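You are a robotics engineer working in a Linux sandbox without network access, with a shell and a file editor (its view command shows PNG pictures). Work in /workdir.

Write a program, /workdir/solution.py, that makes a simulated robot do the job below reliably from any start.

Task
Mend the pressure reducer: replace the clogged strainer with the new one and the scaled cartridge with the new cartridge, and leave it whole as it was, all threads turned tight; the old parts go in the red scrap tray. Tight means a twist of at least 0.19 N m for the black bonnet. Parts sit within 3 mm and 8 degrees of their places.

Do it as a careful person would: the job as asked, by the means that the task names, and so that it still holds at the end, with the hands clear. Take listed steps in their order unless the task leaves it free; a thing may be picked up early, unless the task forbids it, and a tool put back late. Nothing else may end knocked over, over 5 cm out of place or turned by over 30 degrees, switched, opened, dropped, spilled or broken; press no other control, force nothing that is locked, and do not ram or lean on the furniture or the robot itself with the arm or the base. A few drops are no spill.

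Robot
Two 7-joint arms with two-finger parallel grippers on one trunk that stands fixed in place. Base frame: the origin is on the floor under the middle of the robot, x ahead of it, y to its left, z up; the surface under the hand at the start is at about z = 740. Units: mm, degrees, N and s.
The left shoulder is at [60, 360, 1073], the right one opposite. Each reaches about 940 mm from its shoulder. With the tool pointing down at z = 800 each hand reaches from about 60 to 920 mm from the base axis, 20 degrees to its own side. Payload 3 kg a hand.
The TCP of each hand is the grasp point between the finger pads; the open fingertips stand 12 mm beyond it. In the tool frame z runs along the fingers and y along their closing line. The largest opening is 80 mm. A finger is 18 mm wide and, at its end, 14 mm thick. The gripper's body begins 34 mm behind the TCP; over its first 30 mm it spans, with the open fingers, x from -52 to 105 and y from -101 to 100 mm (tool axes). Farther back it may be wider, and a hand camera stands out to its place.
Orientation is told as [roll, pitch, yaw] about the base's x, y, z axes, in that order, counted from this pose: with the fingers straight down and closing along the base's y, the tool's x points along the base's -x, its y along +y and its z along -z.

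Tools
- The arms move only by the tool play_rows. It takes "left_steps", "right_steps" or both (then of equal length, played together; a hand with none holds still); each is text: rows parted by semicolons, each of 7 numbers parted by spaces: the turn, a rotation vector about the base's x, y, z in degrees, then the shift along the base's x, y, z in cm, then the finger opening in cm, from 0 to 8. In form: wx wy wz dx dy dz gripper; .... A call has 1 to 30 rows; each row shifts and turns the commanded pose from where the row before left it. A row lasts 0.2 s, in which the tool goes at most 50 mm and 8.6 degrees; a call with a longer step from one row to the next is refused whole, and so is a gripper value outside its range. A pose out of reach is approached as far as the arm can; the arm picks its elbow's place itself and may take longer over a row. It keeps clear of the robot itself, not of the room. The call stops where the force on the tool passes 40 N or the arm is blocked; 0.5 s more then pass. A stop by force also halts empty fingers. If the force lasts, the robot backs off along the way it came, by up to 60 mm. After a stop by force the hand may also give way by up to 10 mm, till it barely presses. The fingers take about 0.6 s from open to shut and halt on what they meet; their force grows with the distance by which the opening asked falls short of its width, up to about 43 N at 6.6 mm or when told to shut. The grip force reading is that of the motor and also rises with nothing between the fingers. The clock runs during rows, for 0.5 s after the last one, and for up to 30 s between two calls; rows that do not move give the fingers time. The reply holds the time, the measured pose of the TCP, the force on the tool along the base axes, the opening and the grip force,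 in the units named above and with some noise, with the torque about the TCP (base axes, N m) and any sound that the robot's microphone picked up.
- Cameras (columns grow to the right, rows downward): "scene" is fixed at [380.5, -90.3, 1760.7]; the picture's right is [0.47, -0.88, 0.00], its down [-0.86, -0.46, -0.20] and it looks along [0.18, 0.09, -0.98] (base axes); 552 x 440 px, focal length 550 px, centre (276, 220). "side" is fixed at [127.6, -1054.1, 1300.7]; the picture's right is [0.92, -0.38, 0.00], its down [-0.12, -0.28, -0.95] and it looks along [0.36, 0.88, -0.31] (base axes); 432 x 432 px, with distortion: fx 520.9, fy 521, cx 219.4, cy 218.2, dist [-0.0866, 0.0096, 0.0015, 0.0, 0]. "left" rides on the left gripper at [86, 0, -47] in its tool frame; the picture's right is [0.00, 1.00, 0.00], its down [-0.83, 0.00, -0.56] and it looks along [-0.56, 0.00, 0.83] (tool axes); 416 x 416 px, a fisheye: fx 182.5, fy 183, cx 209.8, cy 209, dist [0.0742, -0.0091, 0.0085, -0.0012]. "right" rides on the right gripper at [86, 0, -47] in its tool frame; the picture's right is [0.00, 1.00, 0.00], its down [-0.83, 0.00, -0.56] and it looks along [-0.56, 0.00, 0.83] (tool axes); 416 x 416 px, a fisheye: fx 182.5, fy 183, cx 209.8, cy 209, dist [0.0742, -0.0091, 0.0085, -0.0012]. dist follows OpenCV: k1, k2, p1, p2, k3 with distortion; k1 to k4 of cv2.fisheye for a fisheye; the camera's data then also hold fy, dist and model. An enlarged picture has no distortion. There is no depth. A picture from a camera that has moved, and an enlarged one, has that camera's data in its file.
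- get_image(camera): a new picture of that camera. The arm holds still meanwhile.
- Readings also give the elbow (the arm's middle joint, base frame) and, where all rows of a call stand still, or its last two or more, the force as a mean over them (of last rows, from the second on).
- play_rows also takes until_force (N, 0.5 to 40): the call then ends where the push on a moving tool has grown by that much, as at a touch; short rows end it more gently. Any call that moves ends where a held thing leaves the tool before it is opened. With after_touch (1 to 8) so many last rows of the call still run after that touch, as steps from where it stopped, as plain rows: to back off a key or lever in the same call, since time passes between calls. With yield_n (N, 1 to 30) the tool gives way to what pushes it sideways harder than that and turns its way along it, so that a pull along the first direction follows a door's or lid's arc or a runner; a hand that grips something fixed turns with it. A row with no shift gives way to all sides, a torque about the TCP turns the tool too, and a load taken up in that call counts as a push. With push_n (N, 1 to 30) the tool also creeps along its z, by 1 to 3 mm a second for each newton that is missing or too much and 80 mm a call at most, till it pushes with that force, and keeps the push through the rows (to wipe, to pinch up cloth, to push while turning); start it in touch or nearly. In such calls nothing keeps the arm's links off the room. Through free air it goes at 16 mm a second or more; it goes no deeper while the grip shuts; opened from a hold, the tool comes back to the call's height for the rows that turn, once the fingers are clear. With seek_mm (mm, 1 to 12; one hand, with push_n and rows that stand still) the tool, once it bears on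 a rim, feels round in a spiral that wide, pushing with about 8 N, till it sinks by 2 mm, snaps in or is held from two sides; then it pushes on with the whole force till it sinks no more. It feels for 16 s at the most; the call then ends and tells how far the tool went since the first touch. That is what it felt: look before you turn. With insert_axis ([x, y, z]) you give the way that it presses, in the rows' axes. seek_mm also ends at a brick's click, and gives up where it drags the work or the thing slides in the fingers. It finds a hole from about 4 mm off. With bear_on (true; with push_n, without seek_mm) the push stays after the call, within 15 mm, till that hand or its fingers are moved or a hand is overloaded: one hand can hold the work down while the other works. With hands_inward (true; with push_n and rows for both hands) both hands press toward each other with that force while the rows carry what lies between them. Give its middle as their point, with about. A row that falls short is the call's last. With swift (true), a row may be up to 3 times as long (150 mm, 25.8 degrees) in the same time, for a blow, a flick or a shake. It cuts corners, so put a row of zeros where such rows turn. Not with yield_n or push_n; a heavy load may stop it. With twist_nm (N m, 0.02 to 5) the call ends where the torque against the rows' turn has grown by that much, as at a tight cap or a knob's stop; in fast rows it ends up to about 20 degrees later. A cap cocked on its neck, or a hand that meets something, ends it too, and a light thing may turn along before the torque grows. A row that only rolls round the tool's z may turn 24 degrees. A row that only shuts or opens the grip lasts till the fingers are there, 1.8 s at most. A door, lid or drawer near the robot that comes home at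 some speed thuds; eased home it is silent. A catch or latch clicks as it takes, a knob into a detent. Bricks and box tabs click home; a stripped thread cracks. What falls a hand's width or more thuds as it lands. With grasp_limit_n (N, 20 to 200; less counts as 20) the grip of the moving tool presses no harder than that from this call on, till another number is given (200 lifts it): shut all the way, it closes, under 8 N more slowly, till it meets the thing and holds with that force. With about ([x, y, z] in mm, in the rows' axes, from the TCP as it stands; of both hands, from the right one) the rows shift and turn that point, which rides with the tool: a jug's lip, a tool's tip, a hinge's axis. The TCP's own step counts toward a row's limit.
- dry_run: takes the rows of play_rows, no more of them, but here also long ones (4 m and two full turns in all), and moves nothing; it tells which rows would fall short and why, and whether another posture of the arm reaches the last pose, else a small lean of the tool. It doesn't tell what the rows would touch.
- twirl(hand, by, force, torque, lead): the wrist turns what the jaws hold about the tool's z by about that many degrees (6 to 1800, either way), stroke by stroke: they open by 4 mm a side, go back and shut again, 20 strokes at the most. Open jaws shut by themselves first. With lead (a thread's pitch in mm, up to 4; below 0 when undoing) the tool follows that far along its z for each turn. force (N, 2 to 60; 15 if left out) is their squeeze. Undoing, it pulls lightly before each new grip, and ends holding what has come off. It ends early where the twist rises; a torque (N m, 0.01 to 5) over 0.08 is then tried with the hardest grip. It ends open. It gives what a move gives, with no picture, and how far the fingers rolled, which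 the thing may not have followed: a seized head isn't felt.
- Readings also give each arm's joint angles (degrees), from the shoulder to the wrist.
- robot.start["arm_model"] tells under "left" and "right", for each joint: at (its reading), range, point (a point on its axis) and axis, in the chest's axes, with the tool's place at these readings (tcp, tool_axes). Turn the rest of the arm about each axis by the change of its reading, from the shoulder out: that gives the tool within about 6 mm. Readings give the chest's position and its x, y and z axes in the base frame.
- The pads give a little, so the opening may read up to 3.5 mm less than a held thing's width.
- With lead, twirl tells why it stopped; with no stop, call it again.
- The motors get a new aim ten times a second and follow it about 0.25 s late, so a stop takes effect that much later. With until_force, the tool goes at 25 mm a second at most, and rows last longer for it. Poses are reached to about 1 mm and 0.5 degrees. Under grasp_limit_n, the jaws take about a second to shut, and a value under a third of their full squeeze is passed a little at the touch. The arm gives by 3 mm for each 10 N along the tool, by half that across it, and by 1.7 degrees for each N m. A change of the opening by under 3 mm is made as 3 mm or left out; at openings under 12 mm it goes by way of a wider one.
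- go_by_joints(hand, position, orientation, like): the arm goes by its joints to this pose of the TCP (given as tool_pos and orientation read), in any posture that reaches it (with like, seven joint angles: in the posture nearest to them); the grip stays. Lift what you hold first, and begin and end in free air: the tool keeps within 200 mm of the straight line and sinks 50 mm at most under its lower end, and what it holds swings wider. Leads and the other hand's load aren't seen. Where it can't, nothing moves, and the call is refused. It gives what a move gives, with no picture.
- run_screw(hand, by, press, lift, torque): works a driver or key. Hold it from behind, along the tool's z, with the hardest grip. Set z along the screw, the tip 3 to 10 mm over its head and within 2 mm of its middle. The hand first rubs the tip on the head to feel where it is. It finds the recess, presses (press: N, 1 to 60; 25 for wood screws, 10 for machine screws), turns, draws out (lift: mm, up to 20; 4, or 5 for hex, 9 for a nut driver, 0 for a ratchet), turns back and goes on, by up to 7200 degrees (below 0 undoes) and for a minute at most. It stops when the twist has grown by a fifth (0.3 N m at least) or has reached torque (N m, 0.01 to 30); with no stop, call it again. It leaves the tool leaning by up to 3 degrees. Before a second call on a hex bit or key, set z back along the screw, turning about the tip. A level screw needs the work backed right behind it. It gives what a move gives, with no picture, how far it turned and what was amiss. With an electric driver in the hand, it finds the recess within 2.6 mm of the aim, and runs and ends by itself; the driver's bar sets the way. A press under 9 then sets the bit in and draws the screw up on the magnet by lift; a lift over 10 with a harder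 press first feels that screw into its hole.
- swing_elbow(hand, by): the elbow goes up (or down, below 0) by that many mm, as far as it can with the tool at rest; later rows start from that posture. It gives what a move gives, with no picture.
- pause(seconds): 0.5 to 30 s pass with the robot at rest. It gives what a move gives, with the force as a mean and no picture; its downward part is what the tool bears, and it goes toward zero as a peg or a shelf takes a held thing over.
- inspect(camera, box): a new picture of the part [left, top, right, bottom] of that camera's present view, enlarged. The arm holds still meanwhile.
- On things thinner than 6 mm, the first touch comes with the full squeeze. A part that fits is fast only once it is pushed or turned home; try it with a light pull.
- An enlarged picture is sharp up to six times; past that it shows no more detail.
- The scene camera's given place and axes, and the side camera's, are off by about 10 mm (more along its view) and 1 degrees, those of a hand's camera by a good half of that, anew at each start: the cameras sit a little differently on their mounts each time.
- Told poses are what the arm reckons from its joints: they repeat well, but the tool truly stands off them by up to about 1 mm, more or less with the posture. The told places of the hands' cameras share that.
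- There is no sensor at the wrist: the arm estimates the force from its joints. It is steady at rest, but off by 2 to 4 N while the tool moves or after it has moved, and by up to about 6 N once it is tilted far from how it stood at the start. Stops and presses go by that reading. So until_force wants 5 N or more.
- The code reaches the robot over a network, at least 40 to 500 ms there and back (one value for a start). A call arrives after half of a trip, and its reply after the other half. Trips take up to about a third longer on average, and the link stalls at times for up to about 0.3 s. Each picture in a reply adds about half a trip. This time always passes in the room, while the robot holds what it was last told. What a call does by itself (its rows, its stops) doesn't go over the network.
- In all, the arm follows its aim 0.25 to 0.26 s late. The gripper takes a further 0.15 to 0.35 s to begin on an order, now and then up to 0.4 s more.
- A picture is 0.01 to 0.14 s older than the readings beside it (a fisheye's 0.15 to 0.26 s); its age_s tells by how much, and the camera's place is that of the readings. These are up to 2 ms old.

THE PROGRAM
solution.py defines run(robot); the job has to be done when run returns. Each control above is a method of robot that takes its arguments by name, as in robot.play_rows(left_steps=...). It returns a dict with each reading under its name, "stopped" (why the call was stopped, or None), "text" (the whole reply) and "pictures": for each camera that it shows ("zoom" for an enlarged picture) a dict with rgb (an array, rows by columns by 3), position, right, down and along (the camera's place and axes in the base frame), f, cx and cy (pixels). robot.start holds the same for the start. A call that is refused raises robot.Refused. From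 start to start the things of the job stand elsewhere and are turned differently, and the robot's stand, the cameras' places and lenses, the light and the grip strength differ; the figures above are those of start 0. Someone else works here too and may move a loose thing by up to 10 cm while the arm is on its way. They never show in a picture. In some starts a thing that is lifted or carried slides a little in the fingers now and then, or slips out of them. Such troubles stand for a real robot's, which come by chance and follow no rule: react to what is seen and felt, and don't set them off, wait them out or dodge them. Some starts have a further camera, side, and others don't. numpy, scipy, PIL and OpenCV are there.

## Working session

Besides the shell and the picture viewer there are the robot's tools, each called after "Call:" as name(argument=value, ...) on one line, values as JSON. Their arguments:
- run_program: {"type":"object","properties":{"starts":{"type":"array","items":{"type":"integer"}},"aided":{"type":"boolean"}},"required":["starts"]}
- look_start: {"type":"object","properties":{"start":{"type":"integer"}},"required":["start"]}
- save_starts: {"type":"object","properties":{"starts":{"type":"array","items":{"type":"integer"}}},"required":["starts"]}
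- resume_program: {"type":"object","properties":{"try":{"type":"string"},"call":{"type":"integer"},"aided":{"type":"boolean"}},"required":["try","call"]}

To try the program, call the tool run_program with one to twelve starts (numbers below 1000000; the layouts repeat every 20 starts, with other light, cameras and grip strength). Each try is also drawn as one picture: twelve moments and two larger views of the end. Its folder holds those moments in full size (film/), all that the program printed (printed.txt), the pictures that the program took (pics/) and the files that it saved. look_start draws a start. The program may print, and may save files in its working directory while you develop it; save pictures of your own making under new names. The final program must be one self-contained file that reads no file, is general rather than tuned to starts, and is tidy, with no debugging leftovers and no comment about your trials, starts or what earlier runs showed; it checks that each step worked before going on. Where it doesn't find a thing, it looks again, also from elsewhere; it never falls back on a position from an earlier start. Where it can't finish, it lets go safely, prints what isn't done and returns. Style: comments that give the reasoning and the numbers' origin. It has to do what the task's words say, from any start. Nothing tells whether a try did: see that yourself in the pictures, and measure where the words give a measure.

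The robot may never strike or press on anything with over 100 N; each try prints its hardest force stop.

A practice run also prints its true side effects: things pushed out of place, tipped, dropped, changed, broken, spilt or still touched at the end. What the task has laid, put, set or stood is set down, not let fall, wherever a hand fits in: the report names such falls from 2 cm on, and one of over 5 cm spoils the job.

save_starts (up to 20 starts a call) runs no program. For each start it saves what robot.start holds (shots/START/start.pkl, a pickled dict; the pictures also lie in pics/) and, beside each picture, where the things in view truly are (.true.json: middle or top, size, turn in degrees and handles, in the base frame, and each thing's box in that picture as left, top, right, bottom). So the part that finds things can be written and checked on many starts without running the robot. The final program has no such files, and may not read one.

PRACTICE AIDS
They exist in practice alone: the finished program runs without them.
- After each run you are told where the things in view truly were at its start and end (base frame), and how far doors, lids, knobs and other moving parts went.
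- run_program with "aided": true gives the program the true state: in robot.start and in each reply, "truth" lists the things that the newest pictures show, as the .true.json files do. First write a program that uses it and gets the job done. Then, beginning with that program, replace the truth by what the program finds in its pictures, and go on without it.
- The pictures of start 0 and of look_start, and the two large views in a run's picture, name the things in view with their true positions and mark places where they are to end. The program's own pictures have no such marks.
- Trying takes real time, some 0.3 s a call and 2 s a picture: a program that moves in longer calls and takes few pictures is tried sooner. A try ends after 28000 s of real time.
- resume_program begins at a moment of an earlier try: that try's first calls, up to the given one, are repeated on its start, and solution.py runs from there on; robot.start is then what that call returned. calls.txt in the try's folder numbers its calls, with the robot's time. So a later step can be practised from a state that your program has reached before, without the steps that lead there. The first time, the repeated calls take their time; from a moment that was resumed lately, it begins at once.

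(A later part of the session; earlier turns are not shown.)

```bash
cd /workdir && wc -l solution.py dev/src/*.py && cat dev/build.sh && sed -n 1,420p solution.py
```

```text
  1648 solution.py
   104 dev/src/dbg.py
   631 dev/src/p1.py
  1017 dev/src/p2.py
    36 dev/src/x1.py
    40 dev/src/x2.py
    24 dev/src/x3.py
    34 dev/src/x4.py
  3534 total
#!/bin/sh
cd /workdir/dev/src
if [ "$1" = clean ]; then cat p1.py p2.py > /workdir/solution.py; else cat p1.py p2.py dbg.py $1 > /workdir/solution.py; fi
cat p1.py p2.py > /workdir/dev/sol.py
python -m py_compile /workdir/solution.py && python -m pyflakes /workdir/dev/sol.py 2>/dev/null
"""Mends the pressure reducer by the hand cameras and by touch.

The leaflet gives the order: bonnet, spring plate, spring and slip ring come off and are stood on the
mat, the old cartridge and strainer go in the scrap tray, and the valve is built up again with the new
ones. The right arm does the work; the left one only fetches what has got out of its reach.

One routine finds all the parts, on the bench and in the fingers: colour gives a rough place, and the
edges of the known shape give the exact one. A step only counts as done once its part has been seen
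as the step should leave it. A part that slips out or is moved is looked for, stood up and taken again.

Units are mm, degrees and N. Places are in the base frame; a "height" counts from the bench top.
"""
import contextlib
import functools
import heapq
import itertools
import math
from collections import namedtuple

import cv2
import numpy as np
from scipy import ndimage, optimize
from scipy.spatial.transform import Rotation

UP = np.array([0.0, 0.0, 1.0])
DOWN = np.diag([-1.0, 1.0, -1.0])   # the tool's axes at orientation [0, 0, 0]
NOMINAL_BENCH = 740.0               # from the task; it only starts the search and is then measured


class Trouble(Exception):
    """A step went wrong in a way that a new look and another go can mend."""


class OutOfReach(Trouble):
    """The arm fell short of where it was sent."""


class GiveUp(Exception):
    """The job can't be finished."""


def unit(v):
    return v / np.maximum(np.linalg.norm(v, axis=-1, keepdims=True), 1e-9)


def turn(degrees):
    return Rotation.from_rotvec(degrees, degrees=True).as_matrix()


def attitude(angles):
    """The tool's axes for [roll, pitch, yaw]."""
    return Rotation.from_euler('xyz', angles, degrees=True).as_matrix() @ DOWN


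def frame(axis):
    """Some right-handed axes whose third is the given one."""
    x = unit(np.cross([0, 1, 0] if abs(axis[1]) < 0.9 else [1, 0, 0], axis))
    return np.column_stack([x, np.cross(axis, x), axis])


def direction(tilt, heading):
    tilt, heading = math.radians(tilt), math.radians(heading)
    return np.array([math.sin(tilt) * math.cos(heading), math.sin(tilt) * math.sin(heading), math.cos(tilt)])


def angle(a, b):
    return math.degrees(math.acos(np.clip(a @ b, -1, 1)))


def lattice(*axes):
    return np.stack(np.meshgrid(*axes, indexing='ij'), -1).reshape(-1, len(axes))


def within(points, centre, heading, half):
    """How far inside a level rectangle the points lie; below zero outside it."""
    ways = np.column_stack([direction(90, heading), direction(90, heading + 90)])
    return (half - abs((points - centre) @ ways)).min(-1)


def disc(radius):
    return cv2.getStructuringElement(cv2.MORPH_ELLIPSE, (2 * int(radius) + 1,) * 2)


def sample(image, uv):
    """The image between its pixels, zero outside. remap limits a map's sides, hence the folding."""
    flat = uv.reshape(-1, 2).astype(np.float32)
    folded = np.pad(flat, ((0, 1024 - len(flat) % 1024), (0, 0))).reshape(-1, 1024, 2)
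    values = cv2.remap(image, folded, None, cv2.INTER_LINEAR)
    return values.reshape(-1, *image.shape[2:])[:len(flat)].reshape(*uv.shape[:-1], *image.shape[2:])


# ------------------------------------------------------------------------------------------ parts

# Ranges of log(red / green), log(blue / green) and log(brightest), each counted from the mat's own
# colour, which takes out the lamp and the camera's cast. They span each paint from light to shade.
COLOURS = {
    'green': [((-0.5, 0.13), (-0.8, 0.16), (-1.1, 0.6))],
    'black': [((-9, 9), (-9, 9), (-9, -0.55)), ((0.14, 0.5), (-0.35, 0.5), (-9, 0.1))],   # and its grey sheen
    'brass': [((0.27, 0.66), (-9, -0.25), (-1.2, 9))],
    'yellow': [((0.3, 0.6), (-9, -0.4), (-0.8, 9))],
    'red': [((0.8, 9), (-1.1, 0.4), (-1.2, 9))],
    'brown': [((0.52, 0.95), (-1.3, -0.05), (-1.3, 0.65))],
    'white': [((0.13, 0.42), (-0.1, 0.32), (0.05, 9))],
    'blue': [((-9, 0.2), (0.38, 9), (-1.4, 9))],
    'dull': [((-0.3, 0.5), (-0.9, 0.3), (-1.0, 9))],   # mesh and scale, which look much like the mat
}


class Solid:
    """A turned shape. The outline runs from the foot up the outside as (radius, z, colour to the next).
    If it only stands in for a finer shape, guises holds that at its different turns."""

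    CELL = 0.2
    CLARITY = 1.0   # how much of its edges shows at best

    def __init__(self, outline, guises=None):
        self.rz, self.guises = np.array([corner[:2] for corner in outline], float), guises or [self]
        self.radius, self.height = self.rz.max(0)
        section = np.zeros((int(self.height / self.CELL) + 5, int(self.radius / self.CELL) + 4), np.uint8)
        cv2.fillPoly(section, [np.round(self.rz / self.CELL + [0, 1]).astype(np.int32)], 1)
        # Shrunk by a cell, so that a point on the skin does not hide itself.
        self.section = cv2.erode(section, np.ones((3, 3), np.uint8), borderType=cv2.BORDER_REFLECT) > 0
        skin, paint = [], []
        for (*start, colour), (*end, _) in zip(outline, outline[1:]):
            for r, z in np.linspace(start, end, int(math.dist(start, end) / 0.6) + 2):
                skin.append(self.circle(r, z, 0.6))
                paint += [colour] * len(skin[-1])
        self.skin, self.paint = np.vstack(skin), np.array(paint)
        self.colours = sorted(set(paint) - {''})

    @staticmethod
    def circle(r, z, step):
        around = np.linspace(0, 2 * math.pi, int(2 * math.pi * r / step), endpoint=False)
        return np.column_stack([r * np.cos(around), r * np.sin(around), np.full(len(around), z)])

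    def inside(self, points):
        rows, columns = self.section.shape
        r = np.minimum(np.hypot(points[..., 0], points[..., 1]) / self.CELL + 0.5, columns - 1)
        z = np.clip(points[..., 2] / self.CELL + 1.5, 0, rows - 1)
        return self.section[z.astype(int), r.astype(int)]

    def rest(self, axis):
        """How high its middle lies when it touches a level top with its axis so."""
        r, z = self.rz.T
        return np.max(r * math.hypot(*axis[:2]) - (z - self.height / 2) * axis[2])

    def edges(self, eye, step):
        """Points and tangents of its rims, and of its flanks as seen from the eye (own axes)."""
        points = [self.circle(r, z, step) for r, z in self.rz]
        tangents = [unit(np.cross(UP, rim)) for rim in points]
        bearing, away = math.atan2(eye[1], eye[0]), math.hypot(eye[0], eye[1])
        for (r0, z0), (r1, z1) in zip(self.rz, self.rz[1:]):
            if z1 - z0 < 2:
                continue
            reach = r0 + (r1 - r0) / (z1 - z0) * (eye[2] - z0)
            if abs(reach) < away:
                for side in (bearing + math.acos(reach / away), bearing - math.acos(reach / away)):
                    ends = np.array([[r * math.cos(side), r * math.sin(side), z] for r, z in ((r0, z0), (r1, z1))])
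                    points.append(np.linspace(*ends, int((z1 - z0) / step) + 2)[1:-1])
                    tangents.append(np.tile(unit(ends[1] - ends[0]), (len(points[-1]), 1)))
        return np.vstack(points), np.vstack(tangents)

    @functools.cache
    def template(self, polar):
        """Its look from far off at this angle to its axis, as (colour, places, weight of each).

        Places lie along and across the axis from its middle. Each colour counts for the part where
        it belongs and against it just outside, so that a big patch of that colour scores little.
        """
        points = self.skin - [0, 0, self.height / 2]
        order = np.argsort(points @ direction(polar, 0))
        half = int(math.hypot(self.radius, self.height / 2)) + 8
        cells = np.round(np.column_stack([points @ direction(polar - 90, 0), points[:, 1]])).astype(int) + half
        picture = np.full((2 * half + 1,) * 2, '-', self.paint.dtype)
        picture[tuple(cells[order].T)] = self.paint[order]
        gap, nearest = ndimage.distance_transform_edt(picture == '-', return_indices=True)
        inner = {c: np.argwhere(picture == c) for c in self.colours if np.sum(picture == c) > 25}
        total = sum(math.sqrt(len(cells)) for cells in inner.values())
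        marks = []
        for colour, cells in inner.items():
            outer = np.argwhere((gap > 1.5) & (gap < 5) & (picture[tuple(nearest)] == colour))
            share = math.sqrt(len(cells)) / total
            for places, weight in ((cells, share), (outer, -0.7 * share)):
                if len(places) > 10 and (weight > 0 or colour != 'dull'):
                    places = np.random.default_rng(0).permutation(places)[:40] - half
                    marks.append((colour, places.astype(np.float32), weight / len(places)))
        return marks


class Coil(Solid):
    """The spring's wire, with its end at a share of a turn: seven turns, of which the outer ones are closed."""

    OUTLINE = [(0, 0, 'red'), (12, 0.5, 'red'), (12, 39.5, 'red'), (8.6, 40, ''), (8.6, 1, ''), (0, 1, '')]
    MIDDLE, WIRE, TURNS, HEIGHTS = 10.3, 1.8, (0, 0.75, 6.25, 7), (2, 3.8, 36.2, 38)
    CLARITY = 0.8   # many of its edges are red on red

    def __init__(self, share):
        super().__init__(self.OUTLINE)
        self.share = share

    def wire(self, turns):
        around = 2 * math.pi * (turns + self.share)
        return np.stack([self.MIDDLE * np.cos(around), self.MIDDLE * np.sin(around),
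                         np.interp(turns, self.TURNS, self.HEIGHTS)], -1)

    def inside(self, points):
        inside = abs(np.hypot(points[..., 0], points[..., 1]) - self.MIDDLE) < self.WIRE
        x, y, z = points[inside].T
        share = np.arctan2(y, x) / (2 * math.pi) - self.share
        turns = np.clip(share + np.round(np.interp(z, self.HEIGHTS, self.TURNS) - share), 0, self.TURNS[-1])
        inside[inside] = np.linalg.norm(points[inside] - self.wire(turns), axis=-1) < self.WIRE - self.CELL
        return inside

    def edges(self, eye, step):
        turns = np.arange(0, self.TURNS[-1], step / (2 * math.pi * self.MIDDLE))
        middle = self.wire(turns)
        tangents = unit(self.wire(turns + 0.001) - middle)
        aside = self.WIRE * unit(np.cross(tangents, eye - middle))
        return np.vstack([middle + aside, middle - aside]), np.vstack([tangents, tangents])


class Body:
    """A solid at a place: the middle of its foot and the way from there to its top."""

    def __init__(self, solid, foot, axis=UP):
        self.solid, self.foot, self.axis = solid, np.array(foot, float), np.array(axis, float)
        self.rot = frame(self.axis)
        self.centre = self.foot + self.axis * solid.height / 2
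        self.tilt = angle(self.axis, UP)
        self.upright = self.tilt < 12

    @classmethod
    def about(cls, solid, centre, axis):
        return cls(solid, centre - axis * solid.height / 2, axis)

    def inside(self, points):
        return self.solid.inside((points - self.foot) @ self.rot)

    def skin(self, every):
        return self.foot + self.solid.skin[::every] @ self.rot.T

    def nudged(self, change):
        """Shifted by the first three numbers and tipped about its middle by the last two."""
        return Body.about(self.solid, self.centre + change[:3], turn(self.rot[:, :2] @ change[3:]) @ self.axis)

    def carried(self, rot, shift):
        return Body(self.solid, rot @ self.foot + shift, rot @ self.axis)

    def shaped(self, solid):
        return Body(solid, self.foot, self.axis)

    def reversed(self):
        return Body.about(self.solid, self.centre, -self.axis)


# The outlines were measured in enlarged pictures from the hand camera, to about 0.2 mm.
def strainer(mesh, flange):
    return Solid([(0, 0, mesh), (14.2, 1.1, mesh), (14.2, 30, flange), (19, 30.3, flange), (19, 38.6, flange),
                  (13.3, 39, flange), (12.1, 37.8, ''), (12.1, 30, ''), (0, 30, '')])


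def cartridge(barrel, metal):
    return Solid([(0, 0, barrel), (11.6, 1.5, barrel), (11.6, 34, 'black'), (19, 34.5, 'black'), (19, 39.5, 'black'),
                  (13.9, 40, metal), (14, 42, metal), (13, 43, metal), (7.6, 43, metal), (7.6, 57.5, metal),
                  (6.1, 59, metal), (0, 59, '')])


BONNET = Solid([(0, 0, 'black'), (24.4, 0.2, 'black'), (24.7, 32.8, 'black'), (21.8, 36, 'black'), (18.1, 36, 'black'),
                (18.1, 85, 'black'), (16.1, 87, 'black'), (6.8, 87, 'brass'), (6.7, 92, 'brass'), (4, 92.4, 'brass'),
                (3.9, 101.6, 'brass'), (0, 102, '')])
RING = Solid([(14.5, 0.7, 'yellow'), (19, 0.4, 'yellow'), (19, 7.6, 'yellow'), (15.3, 8, 'yellow'),
              (14.5, 7.2, 'yellow'), (14.5, 0.7, '')])
SPRING = Solid(Coil.OUTLINE, [Coil(eighth / 8) for eighth in range(8)])
PLATE = Solid([(0, 0, 'brass'), (6, 0, 'brass'), (7.4, 1.4, 'brass'), (7.4, 7, 'brass'), (12.4, 7.3, 'brass'),
               (12.5, 10, 'brass'), (11.5, 11, 'brass'), (7, 11, 'brass'), (7, 21, 'brass'), (6, 22, 'brass'),
               (0, 22, '')])
VALVE = Solid([(0, 0, 'brass'), (22.8, 0, 'brass'), (23, 38, 'brass'), (21, 40, 'brass'), (19.5, 40, 'brass'),
               (19.5, 51, 'brass'), (18.5, 52, 'brass'), (16.2, 52, 'brass'), (15, 50.7, ''), (15, 36, ''),
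               (0, 36, '')])
PIPES = Solid([(0, 0, ''), (11, 0, ''), (11, 39, ''), (18, 39, ''), (18, 55, ''), (14.5, 55, ''), (14.5, 139, ''),
               (18, 139, ''), (18, 155, ''), (11, 155, ''), (11, 194, ''), (0, 194, '')])
VALVE_FOOT, PIPES_HEIGHT = 22, 42
BASE_HALF, BASE_HEIGHT = np.array([92, 37]), 6            # the blue plate under the valve
TRAY_HALF, TRAY_HEIGHT, TRAY_FLOOR = np.array([57.5, 45]), 28, 4
THREAD_PITCH, THREAD_LENGTH = 2, 7

# key: the colour that it is sought by. seat: the height of its foot in the whole valve, and onto: what
# guides it there. hold: how far up from its foot the fingers end, 2 mm over what is wider or under it.
# waist: where it is taken when it has fallen over. doubt: how far off a measured height may be.
Part = namedtuple('Part', 'solid key seat onto hold waist doubt')
PARTS = {
    'bonnet': Part(BONNET, 'black', 66, 'valve', 61, 72, 2.5),
    'spring plate': Part(PLATE, 'brass', 125, 'spring', 12.8, 9, 2.5),
    'spring': Part(SPRING, 'red', 92, 'new cartridge', 27, 20, 4),
    'slip ring': Part(RING, 'yellow', 89, 'new cartridge', 1.8, 4, 2),
    'old cartridge': Part(cartridge('dull', 'dull'), 'black', 49, 'old strainer', 45, 37, 2.5),
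    'old strainer': Part(strainer('brown', 'brown'), 'brown', 44, 'valve', 32, 34, 2.5),
    'new strainer': Part(strainer('dull', 'white'), 'white', 44, 'valve', 32, 34, 2.5),
    'new cartridge': Part(cartridge('blue', 'brass'), 'black', 49, 'new strainer', 45, 37, 2.5),
}
OLD, NEW = ('old cartridge', 'old strainer'), ('new strainer', 'new cartridge')
REVERSIBLE = ('spring', 'slip ring')


def attitudes(tilts, step):
    """Axes that stand upright, on their heads, and at these tilts all round, that many degrees apart."""
    return [UP, -UP, *(direction(tilt, heading) for tilt in tilts
                       for heading in np.arange(0, 360, step / math.sin(math.radians(tilt))))]


# By their outlines the parts come to rest at tilts of 50 to 120 degrees; less, if they lean on something.
FEW_AXES, MANY_AXES = attitudes((50, 80, 100, 120), 30), attitudes((10, 21, 35, 50, 65, 79, 93, 107, 120), 6)


# ----------------------------------------------------------------------------------------- vision

class Hand:
    """Where the fingers and the gripper's body hide things from the camera."""

    def __init__(self, pos, rot, gap):
        self.pos, self.rot, self.gap = pos, rot, gap

    def inside(self, points):
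        x, y, z = np.moveaxis((points - self.pos) @ self.rot, -1, 0)
        out = abs(y) - self.gap / 2
        finger = (abs(x) < 10) & (z < 13) & (out > 0.3 * np.maximum(-z - 14, 0) - 0.5)
        return finger & (out < 15 + np.clip(-z - 3, 0, 14)) | (abs(x) < 24) & (z < -32)


class View:
    """A picture with its camera, corrected by the mount's shift and turn (camera axes)."""

    def __init__(self, picture, mount, hand, mat):
        self.picture, self.hand, self.mat = picture, hand, mat
        self.told = np.column_stack([picture['right'], picture['down'], picture['along']])
        self.eye = picture['position'] + self.told @ mount[:3]
        self.rot = self.told @ turn(mount[3:])
        self.rgb = picture['rgb'].astype(np.float32)
        self.maps = {}

    def project(self, points):
        lens = self.picture
        x, y, z = np.moveaxis((points - self.eye) @ self.rot, -1, 0)
        if lens.get('model') == 'fisheye':
            r = np.maximum(np.hypot(x, y), 1e-9)
            off_axis = np.minimum(np.arctan2(r, z), math.pi / 2)
            scale = off_axis * np.polyval([*lens['dist'][::-1], 1], off_axis ** 2) / r
        else:
            scale = 1 / np.maximum(z, 1)
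        return np.stack([lens['f'] * x * scale + lens['cx'] - 0.5,
                         lens.get('fy', lens['f']) * y * scale + lens['cy'] - 0.5], -1)

    def sees(self, points, others):
        """Which points are in the picture, with neither the hand nor one of the others in front."""
        uv = self.project(points)
        size = np.array(self.rgb.shape[1::-1])
        seen = np.all((uv > 3) & (uv < size - 4), axis=-1)
        if self.picture.get('model') == 'fisheye':
            seen &= np.linalg.norm(uv - size / 2, axis=-1) < size[0] / 2 - 4
        steps = np.concatenate([np.arange(0.5, 8, 0.5), np.arange(8, 90, 2), np.arange(90, 330, 6)])
        toward = self.eye - points
        reach = np.minimum(steps, np.linalg.norm(toward, axis=1, keepdims=True))
        rays = points[:, None] + unit(toward)[:, None] * reach[..., None]
        for other in [*others, self.hand]:
            seen[seen] = ~other.inside(rays[seen]).any(1)
        return seen

    def colour(self, name):
        """How well each pixel fits this colour, from 0 to 1. The 6 keeps dark grain from counting."""
        if 'tones' not in self.maps:
            tone = np.log((cv2.GaussianBlur(self.rgb, (0, 0), 0.6) + 6) / (self.mat + 6)).astype(np.float32)
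            self.maps['tones'] = tone[..., 0] - tone[..., 1], tone[..., 2] - tone[..., 1], tone.max(2)
        if name not in self.maps:
            fits = [[np.clip(0.5 + np.minimum(tone - low, high - tone) / ramp, 0, 1)
                     for tone, (low, high), ramp in zip(self.maps['tones'], ranges, (0.1, 0.15, 0.5))]
                    for ranges in COLOURS[name]]
            self.maps[name] = np.min(fits, 1).max(0)
        return self.maps[name]

    def edge_map(self, blur):
        """Each pixel's edge as a vector at twice its angle. Its length levels off at 1, and the
        slopes are those of log colour, so that a faint rim in the shade counts like a bright one."""
        if blur not in self.maps:
            tone = cv2.GaussianBlur(np.log(self.rgb + 25), (0, 0), blur)
            dx, dy = (cv2.Sobel(tone, cv2.CV_32F, *way, scale=blur / 8) for way in ((1, 0), (0, 1)))
            size = np.sqrt((dx * dx + dy * dy).sum(2))
            doubled = np.dstack([(dx * dx - dy * dy).sum(2), (2 * dx * dy).sum(2)])
            self.maps[blur] = doubled / (size * (size + 0.04) + 1e-9)[..., None]
        return self.maps[blur]

    def outline(self, body, others, step):
        """The body's visible edge points, as pixels, normals, and the pixels' answer to a nudge."""
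        points, tangents = body.solid.edges((self.eye - body.foot) @ body.rot, step)
        points = body.foot + points @ body.rot.T
        seen = self.sees(points, [body, *others])
        points, uv = points[seen], self.project(points[seen])
        along = unit(self.project(points + 0.1 * tangents[seen] @ body.rot.T) - uv)
        moves = [*np.eye(3), *(np.radians(np.cross(way, points - body.centre)) for way in body.rot.T[:2])]
        answer = np.stack([(self.project(points + 0.1 * move) - uv) / 0.1 for move in moves], -1)
        return uv, np.column_stack([along[:, 1], -along[:, 0]]), answer

    def nearest_edges(self, uv, normals, reach):
        """How far along its normal each pixel is from a like edge, and how clear that edge is."""
        if 'soft' not in self.maps:
            self.maps['soft'] = cv2.GaussianBlur(np.sqrt(self.rgb), (0, 0), 0.8)
        steps = np.arange(-reach - 1, reach + 1.01, 0.5)
        line = uv[:, None] + steps[:, None] * normals[:, None]
        tones = sample(self.maps['soft'], line)
        slope = np.linalg.norm(tones[:, 2:] - tones[:, :-2], axis=2)
        before, here, after = slope[:, :-2], slope[:, 1:-1], slope[:, 2:]
        likeness = (sample(self.edge_map(1), line[:, 2:-2]) * doubled(normals)[:, None]).sum(2)
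        merit = np.maximum(likeness, 0) * ((here >= before) & (here > after))
        best = np.arange(len(uv)), np.argmax(merit * np.exp(-(steps[2:-2] / reach) ** 2), 1)
        vertex = 0.25 * (before - after)[best] / np.minimum((before - 2 * here + after)[best], -1e-6)
        return steps[2:-2][best[1]] + np.clip(vertex, -0.25, 0.25), merit[best]

    def likeness(self, body, others):
        """The share of the body's visible skin that has its colour, in the worst of its colours.
        None if too little of it shows to tell."""
        every = len(body.solid.skin) // 700 + 1
```

```bash
cd /workdir && sed -n 420,830p solution.py
```

```text
        every = len(body.solid.skin) // 700 + 1
        points, paint = body.skin(every), body.solid.paint[::every]
        seen = self.sees(points, [body, *others])
        shares = [sample(self.colour(c), self.project(points[seen & (paint == c)])).mean()
                  for c in body.solid.colours if np.sum(seen & (paint == c)) >= 12]
        return min(shares) if shares else None


def doubled(normals):
    x, y = normals.T
    return np.column_stack([x * x - y * y, 2 * x * y]).astype(np.float32)


def edge_scores(edge_map, uv, normals, answer, shifts):
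    """How well an outline lies on like edges after each of the shifts."""
    places = uv + (shifts @ answer.reshape(-1, 3).T).reshape(len(shifts), -1, 2)
    return (sample(edge_map, places) * doubled(normals)).sum(2).mean(1)


def best_of(fits):
    return max(fits, key=lambda result: result[1])


def refine(view, body, others, guess, span, tilt, reaches):
    """Draws the outline onto the nearest edges (Gauss-Newton), with a weak pull towards the guess.
    Gives the body and the share of its outline that then lies on an edge."""
    stiffness = np.diag([0, 0, 0, tilt ** -2, tilt ** -2])
    stiffness[:3, :3] = np.linalg.inv(span @ span.T)
    for reach in reaches:
        uv, normals, answer = view.outline(body, others, 1.5)
        if len(uv) < 30:
            return body, 0
        off, merit = view.nearest_edges(uv, normals, reach)
        slopes = (normals[:, :, None] * answer).sum(1)
        tipped = np.degrees(np.cross(body.axis, guess.axis) @ body.rot[:, :2])
        pull = np.concatenate([guess.centre - body.centre, tipped])
        change = np.zeros(5)
        for _ in range(5):
            # Neighbouring points err alike, so each counts for a third; far ones hardly count.
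            weight = merit / 3 / (1 + (3 * (off - slopes @ change) / reach) ** 2) ** 2
            change = np.linalg.solve(slopes.T @ (slopes * weight[:, None]) + stiffness,
                                     slopes.T @ (weight * off) + stiffness @ pull)
        body = body.nudged(change)
    return body, np.mean(merit * np.exp(-0.5 * (off - slopes @ change) ** 2))


def search(view, guess, others, span, tilt):
    """Slides the outline over the picture, and refines the three best places."""
    uv, normals, answer = view.outline(guess, others, 2.5)
    if len(uv) < 20:
        return guess, 0
    answer = answer[:, :, :3] @ span
    slopes = (normals[:, :, None] * answer).sum(1)
    # The search is spaced by what shows: finely across the view, coarsely along it.
    power, ways = np.linalg.eigh(slopes.T @ slopes / len(uv))
    pixels = np.sqrt(np.maximum(power, 1e-9))
    spacing = 1.3
    while np.prod(2 * (pixels // spacing) + 1) > 9000:
        spacing *= 1.15
    offsets = lattice(*(np.arange(-n, n + 1) * spacing for n in pixels // spacing))
    offsets = offsets[np.linalg.norm(offsets / pixels, axis=1) <= 1]
    shifts = offsets / pixels @ ways.T
    scores = edge_scores(view.edge_map(1 if spacing < 2 else 2), uv, normals, answer, shifts)
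    reaches = (3, 2, 1.5, 1.5) if tilt < 1 else (5, 4, 3, 2, 1.5, 1.5)
    found = []
    for _ in range(3):
        best = np.argmax(scores)
        start = guess.nudged(np.concatenate([span @ shifts[best], [0, 0]]))
        found.append(refine(view, start, others, guess, span, tilt, reaches))
        scores[np.linalg.norm(offsets - offsets[best], axis=1) < 1.9 * spacing] = -1
    return best_of(found)


def fit(view, guess, others, span, tilt=0.01):
    """The body near the guess that suits the picture best, and how well (0 to 1).

    span holds the half axes of the room to search, tilt is how far it may lean from the guess.
    """
    def merit(found):
        # A coil's turn and its distance can make up for each other; of like fits the one nearest the guess wins.
        return found[1] - 0.05 * np.sum(np.linalg.solve(span, found[0].centre - guess.centre) ** 2)

    fits = [search(view, guess.shaped(guise), others, span, tilt) for guise in guess.solid.guises]
    body, score = max(fits, key=merit)
    body, score = body.shaped(guess.solid), score / body.solid.CLARITY
    # Edges alone can be had from clutter; the colours must be right too, in half of it at least.
    return body, score * min(1, 2 * (view.likeness(body, others) or 0))


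def colour_scores(view, solid, centres, axis):
    """How much the picture looks like the solid with this axis, at each of the centres."""
    toward = unit(view.eye - centres)
    cosine = np.clip(toward @ axis, -1, 1)
    along = unit(axis - cosine[:, None] * toward + [1e-6, 0, 0])
    uv = view.project(centres)
    ways = np.stack([view.project(centres + way) - uv for way in (along, np.cross(toward, along))], 1)
    polars = 10 * np.round(np.degrees(np.arccos(cosine)) / 10).astype(int)
    scores = np.zeros(len(centres))
    for polar in np.unique(polars):
        these = polars == polar
        for colour, places, weight in solid.template(polar):
            scores[these] += weight * sample(view.colour(colour), uv[these, None] + places @ ways[these]).sum(1)
    return scores


def suggestions(view, part, ground, axes, count):
    """The likeliest places by colour alone, a radius apart, of the part resting on the points of ground."""
    solid = part.solid
    size = view.picture['f'] * solid.radius / np.linalg.norm(view.eye - ground, axis=1).min()
    nearby = cv2.blur(view.colour(part.key), (int(2 * size) + 1,) * 2)
    rows = []
    for axis in axes:
        centres = ground + UP * solid.rest(axis)
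        centres = centres[sample(nearby, view.project(centres)) > 0.04]
        scores = colour_scores(view, solid, centres, axis)
        rows.append(np.column_stack([scores, centres, np.tile(axis, (len(centres), 1))]))
    rows = np.vstack(rows)
    bodies = []
    while len(bodies) < count and np.any(rows[:, 0] > 0.25):
        best = rows[np.argmax(rows[:, 0])]
        bodies.append(Body.about(solid, best[1:4], best[4:]))
        rows = rows[np.linalg.norm((rows - best)[:, 1:3], axis=1) > solid.radius]
    return bodies


def identify(view, guess, others):
    """Like fit, for a part that may lie any way round near the guess.

    Colour tells the place for each axis, but hardly the axis. So all that it doesn't rule out are
    tried against blurred edges, and the best four, with the upright one, are fitted.
    """
    solid = guess.solid
    wide, near = np.linspace(-1, 1, 9) * max(12, solid.height / 4), np.linspace(-6, 6, 9)
    ground, shifts = guess.centre - UP * solid.rest(guess.axis) + lattice(wide, wide, [0]), lattice(near, near, [0])

    def exposure(points):
        # In plain view over a third of the rims shows. A sliver of them would suit anything.
        return min(1, 4 * len(points) * 3 / (2 * math.pi * solid.rz[:, 0].sum()))

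    colours = np.array([colour_scores(view, solid, ground + UP * solid.rest(axis), axis) for axis in MANY_AXES])
    rated = []
    for axis, scores in zip(MANY_AXES, colours):
        if scores.max() > colours.max() - 0.2 or axis is UP:
            body = Body.about(solid, ground[np.argmax(scores)] + UP * solid.rest(axis), axis)
            uv, normals, answer = view.outline(body.shaped(solid.guises[0]), others, 3)
            if len(uv) > 12:
                edges = edge_scores(view.edge_map(3), uv, normals, answer[:, :, :3], shifts) * exposure(uv)
                rated.append((edges.max() + 0.3 * scores.max(), body.carried(np.eye(3), shifts[np.argmax(edges)])))
    starts = []
    for _, body in sorted(rated, key=lambda entry: -entry[0]):
        if body.tilt == 0 or len(starts) < 4 and all(angle(body.axis, other.axis) > 9 for other in starts):
            starts.append(body)

    def fitted(start, span):
        body, score = fit(view, start, others, np.diag(span), 6)
        return body, score * exposure(view.outline(body, others, 3)[0])

    found = [fitted(start, (4, 4, 6)) for start in (guess, *starts)]
    return best_of([*found, fitted(best_of(found)[0], (2, 2, 2))])


def mat_colour(picture):
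    """The middle colour of all that is plainly green (hue 80 to 170 degrees), or None if that is little."""
    green = cv2.inRange(cv2.cvtColor(picture['rgb'], cv2.COLOR_RGB2HSV), (40, 40, 30), (85, 255, 255)) > 0
    return np.median(picture['rgb'][green], 0) if green.mean() > 0.03 else None


def calibrate(sightings):
    """The camera's mount and a point's place, from sightings of that point in many postures."""
    def misfit(unknowns):
        mount, place = unknowns[:6], unknowns[6:]
        # The task puts the mount some 6 mm and 0.6 degrees off, and more along the view.
        errors = [mount / [3, 3, 10, 0.5, 0.5, 0.5]]
        for view, seen in sightings:
            eye = view.picture['position'] + view.told @ mount[:3]
            error = (place - eye) @ view.told @ turn(mount[3:]) - (seen - view.eye) @ view.rot
            errors.append(error / (0.4 + (np.linalg.norm(seen - eye) / 300) ** 2 * np.array([0.3, 0.3, 1.5])))
        return np.concatenate(errors)

    unknowns = optimize.least_squares(misfit, [0] * 6 + list(sightings[-1][1]), loss='soft_l1', f_scale=2).x
    return unknowns[:6], unknowns[6:]


class Tray(namedtuple('Tray', 'centre heading')):
    def inside(self, points):
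        """Whether the points lie in its walls."""
        return (abs(within(points, *self, TRAY_HALF) - 3) < 3) & (points[..., 2] < self.centre[2] + TRAY_HEIGHT)


def fit_tray(view, ground, others):
    """The tray over the reddest part of the ground, or None if that isn't shaped like it."""
    rim = ground + UP * TRAY_HEIGHT
    red = sample(view.colour('red'), view.project(rim))
    middle = rim.reshape(-1, 3)[np.argmax(cv2.blur(red, (21, 21)))]
    near = np.linalg.norm(rim - middle, axis=-1) < 100
    near[near] = view.sees(rim[near], others)
    rim, red = rim[near], red[near]
    below = (rim - view.eye) / (view.eye[2] - middle[2])

    def covered(place):
        # Sight lines are followed from the rim down to the foot, which is 5 mm smaller all round.
        depth = [within(rim + below * TRAY_HEIGHT * share, [*place[:2], 0], place[2], TRAY_HALF - 5 * share)
                 for share in (0, 0.5, 1)]
        return np.clip(0.5 + np.max(depth, 0) / 6, 0, 1)

    if len(red) < 800:
        return None
    place = min((optimize.least_squares(lambda place: covered(place) - red, [*middle[:2], heading])
                 for heading in (10, 55, 100, 145)), key=lambda result: result.cost).x
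    if abs(covered(place) - red).sum() < 0.35 * covered(place).sum():
        return Tray(np.array([*place[:2], middle[2] - TRAY_HEIGHT]), place[2])
    return None


# ------------------------------------------------------------------------------------------- room

def block(low, high, step):
    """Points on the faces of a box."""
    points = lattice(*(np.linspace(a, b, math.ceil((b - a) / step) + 1) for a, b in zip(low, high)))
    return points[np.any((points == low) | (points == high), axis=1)]


# The gripper's body, its plug, the camera's stalk, the wrist and the last links, in tool axes. The
# task gives the first 30 mm; the rest was measured in the side camera. All reach 4 mm too far forward.
GRIPPER = np.vstack([block((-22, -101, -110), (22, 101, -30), 12), block((-52, -18, -85), (-22, 18, -36), 12),
                     block((22, -18, -100), (115, 18, -36), 12), block((-50, -85, -170), (50, 85, -101), 20),
                     *(Solid.circle(r, z, 20) for r, z in ((75, -166), (95, -166), (115, -166), (115, -200),
                                                           (115, -245), (115, -290)))])


def hand_shape(opening):
    """Points of the hand, with fingertips 1 mm longer than they are."""
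    finger = np.vstack([block((-9, 0, -2), (9, 14, 13), 7), block((-9, 6, -30), (9, 26, -12), 9)]) + [0, opening / 2, 0]
    return np.vstack([GRIPPER, finger, finger * [1, -1, 1]])


class Room:
    """A map of how high things stand, as it is and with everything grown sideways by 1 to 5 cells."""

    CELL = 4

    def __init__(self, corner, heights):
        self.corner = corner
        self.grown = np.dstack([cv2.dilate(heights, disc(cells)) for cells in range(6)]) + corner[2]

    @classmethod
    def cells(cls, points, corner, shape):
        places = (points - corner) / cls.CELL + 0.5
        return tuple(np.clip(places[..., k], 0, shape[k] - 1).astype(int) for k in (0, 1))

    def rise(self, points):
        """How far the points have to rise to clear each of the maps."""
        return (self.grown[self.cells(points, self.corner, self.grown.shape)] - points[:, 2:]).max(0)

    def clearance(self, points):
        """How far they could stray sideways, up to 20 mm. Below zero they touch something."""
        return self.CELL * (np.sum(self.rise(points) <= 0) - 1)


class Bench:
    """The bench round the valve. Whatever hides the green mat in all the views counts as in the way."""

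    def __init__(self, centre, views):
        self.centre, self.tray = centre, None
        reach = np.arange(-400, 401, Room.CELL)
        self.ground = (centre + lattice(reach, reach, [0])).reshape(len(reach), len(reach), 3)
        green = np.zeros(self.ground.shape[:2], bool)
        for view in views:
            # Within 50 degrees of straight down the camera has none of the hand in view.
            steep = np.linalg.norm((self.ground - view.eye)[..., :2], axis=-1) < 1.2 * (view.eye - centre)[2]
            green |= steep & (sample(view.colour('green'), view.project(self.ground)) > 0.5)
        labels, _ = ndimage.label(ndimage.binary_opening(ndimage.binary_closing(green), disc(2)))
        bare = labels == np.argmax(np.bincount(labels[labels > 0], minlength=2))
        # A strip of mat is over 120 mm deep, and only the leaflet hides its far side over more than 140 mm.
        columns = np.flatnonzero(bare.sum(0) * Room.CELL > 120)
        if len(columns) < 50:
            raise GiveUp('the mat is nowhere to be seen')
        x = self.ground[..., 0]
        far = ndimage.grey_closing(ndimage.grey_opening(np.where(bare, x, -np.inf).max(0)[columns], 15), 35)
        self.behind = x - np.interp(np.arange(len(reach)), columns, far)   # behind the leaflet's foot
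        self.edge = np.median(np.where(bare, x, np.inf).min(0)[columns])   # the bench's front
        self.top = (x >= self.edge) & (self.behind < 0)
        self.mat = self.top & (np.arange(len(reach)) >= columns[0]) & (np.arange(len(reach)) <= columns[-1])
        self.clutter = self.mat & ~bare
        blue = self.ground[sample(views[-1].colour('blue'), views[-1].project(self.ground + UP * BASE_HEIGHT)) > 0.5]
        # The pipes run the way in which the outline of their base plate takes in the most blue.
        self.pipe_heading = np.argmax([within(blue, centre, way, BASE_HALF + 3).clip(0, 6).sum() for way in range(180)])
        self.clutter &= within(self.ground, centre, self.pipe_heading, BASE_HALF) < -10

    @property
    def level(self):
        return self.centre[2]

    def cell(self, points):
        return Room.cells(points, self.ground[0, 0], self.ground.shape)

    def explain(self, body):
        """A part that has been found explains the patch where it and its shadow hide the mat."""
        self.clutter &= np.linalg.norm((self.ground - body.centre)[..., :2], axis=-1) > body.solid.radius + 12

    def room(self, bodies, clutter=40.0):
        """The other job's fittings are up to 40 mm high. The leaflet is 265, and leans back by 0.45 mm a mm."""
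        heights = np.maximum(clutter * self.clutter, np.clip(self.behind / 0.45, 0, 280))
        heights[within(self.ground, self.centre, self.pipe_heading, BASE_HALF) > -2] = BASE_HEIGHT
        if self.tray:
            inside = within(self.ground, *self.tray, TRAY_HALF)
            heights[inside > -1] = TRAY_HEIGHT
            heights[inside > 8] = TRAY_FLOOR
        for body in bodies:
            skin = body.skin(5)
            np.maximum.at(heights, self.cell(skin), skin[:, 2] - self.level)
        return Room(self.ground[0, 0], heights.astype(np.float32))

    def spots(self, arms):
        """Places on the mat, 16 mm apart and handy for those arms, each with a cost. Ahead and to the
        right of the valve, what slips is least likely to roll off the bench or out of reach."""
        inland = ndimage.distance_transform_edt(self.mat)[::4, ::4] * Room.CELL
        best = self.centre + [100, -70, 0]
        return [(spot, 0.04 * math.dist(spot, best)) for spot in self.ground[::4, ::4][inland > 45]
                if 60 < math.dist(spot, self.centre) < 260 and all(arm.handy(spot) for arm in arms)]

    def tray_ends(self):
        """Two places 48 mm apart: the 38 mm parts then clear each other and the walls by 8 mm or more."""
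        centre, heading = self.tray
        ends = [centre + UP * TRAY_FLOOR + way * direction(90, heading) for way in (24, -24)]
        return sorted(ends, key=lambda end: -math.dist(end, self.centre))


# A pose of the hand. Its cost is weighed against the worth of its clearance, which is 7 for the
# first 4 mm, 12 for 12 mm and 15 at the most.
Pose = namedtuple('Pose', 'pos angles cost')
AMPLE = 11   # the merit of a plain grasp with 12 mm of clearance


def ranked(poses, room, shape):
    """Yields (merit, pose) for the poses in which the shape touches nothing, the best first.
    A pose is only tried against the map once it could be the best."""
    queue = sorted((pose.cost - 15, index, False, pose) for index, pose in enumerate(poses))
    while queue:
        rank, index, tried, pose = heapq.heappop(queue)
        if tried:
            yield -rank, pose
        elif (clearance := room.clearance(pose.pos + shape @ attitude(pose.angles).T)) >= 0:
            heapq.heappush(queue, (pose.cost - 15 * math.sqrt(clearance / 20), index, True, pose))


YAWS = np.arange(-55, 186, 15)    # the right wrist turns that far at any place on the mat; the left mirrors it
PAD = 3                           # the middle of the 18 mm square pads, along the tool's z
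SWEEP = 200                       # a leaning hand takes up this much room beside its part
SPARE = 6                         # the open fingers pass a part by this much on each side


def opening_for(name):
    return 2 * (PARTS[name].solid.radius + SPARE)


def fingers_for(name):
    """The hand, opened for that part."""
    return hand_shape(opening_for(name))


def lean_of(axis):
    """The pitch of the hand at which an axis, given in tool axes, points straight up."""
    return math.degrees(math.atan2(axis[0], -axis[2]))


def grasps(name, body, mirror=1):
    """Poses in which the fingers straddle the part.

    An upright part is held above its hold, so that it can be fitted; the hand leans only for room.
    One that lies is taken by its waist, with the hand leaning as far towards its top as it can: the
    bench leaves the gripper's body about 50 degrees on the plug's side and 30 on the camera's.
    """
    part, yaws = PARTS[name], mirror * YAWS
    if 12 <= body.tilt < 168:
        heading = math.degrees(math.atan2(body.axis[1], body.axis[0]))
        yaws = [yaw for yaw in heading + np.arange(-360, 361, 180) if -105 < mirror * yaw < 235]
    poses, rolls = [], (0, -10, 10) if 45 < body.tilt < 135 else (0,)
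    for angles in itertools.product(rolls, (0, -15, -28, 15, 30, 40, 45, 50), yaws):
        rot = attitude(angles)
        lean = abs(lean_of(body.axis @ rot))
        if name in REVERSIBLE:
            lean = min(lean, 180 - lean)
        if body.upright:
            along = part.hold + 9 * (abs(body.axis @ rot[:, 0]) + abs(body.axis @ rot[:, 2]))
        else:
            along = part.waist if body.tilt < 150 else part.solid.height - part.waist
        # Drawn back a little, the fingertips may clear what they would otherwise touch.
        for back in (0, 1.5) if body.upright else (0, 1.5, 3, 4.5, 6):
            pos = body.foot + body.axis * along - rot[:, 2] * (PAD + back)
            poses.append(Pose(pos, np.array(angles), 0.6 * abs(angles[0]) + 0.1 * abs(angles[1]) + 0.3 * lean + back))
    return poses


def shoves(name, body, room, whole, edge, mirror=1):
    """Yields (pose, shift, whether to press) by which the shut fingers move a part to where it can be
    grasped. They push it from behind or, if they don't fit there, draw it along under their tips.
    room is without the part and whole with it. It may roll on by 100 mm, but not to x = edge."""
    skin, shape, fingers, shifts = body.skin(23), hand_shape(0), fingers_for(name), []
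    allowed = max(room.rise(skin)[0], 0) + 3   # the map knows no overhangs, so it may start out under a pipe
    for way in (direction(90, heading) for heading in range(0, 360, 15)):
        for length in range(20, 141, 20):
            if room.rise(skin + length * way)[0] > allowed or body.centre[0] + (length + 100) * way[0] < edge:
                break
            moved = body.carried(np.eye(3), (length - 15) * way)   # it may lag or veer by that much
            if best := next(ranked(grasps(name, moved, mirror), room, fingers), None):
                shifts.append((0.3 * length - best[0], length * way))
                break
    for press, (_, shift) in itertools.product((False, True), sorted(shifts, key=lambda entry: entry[0])):
        way = unit(shift)
        if press:
```

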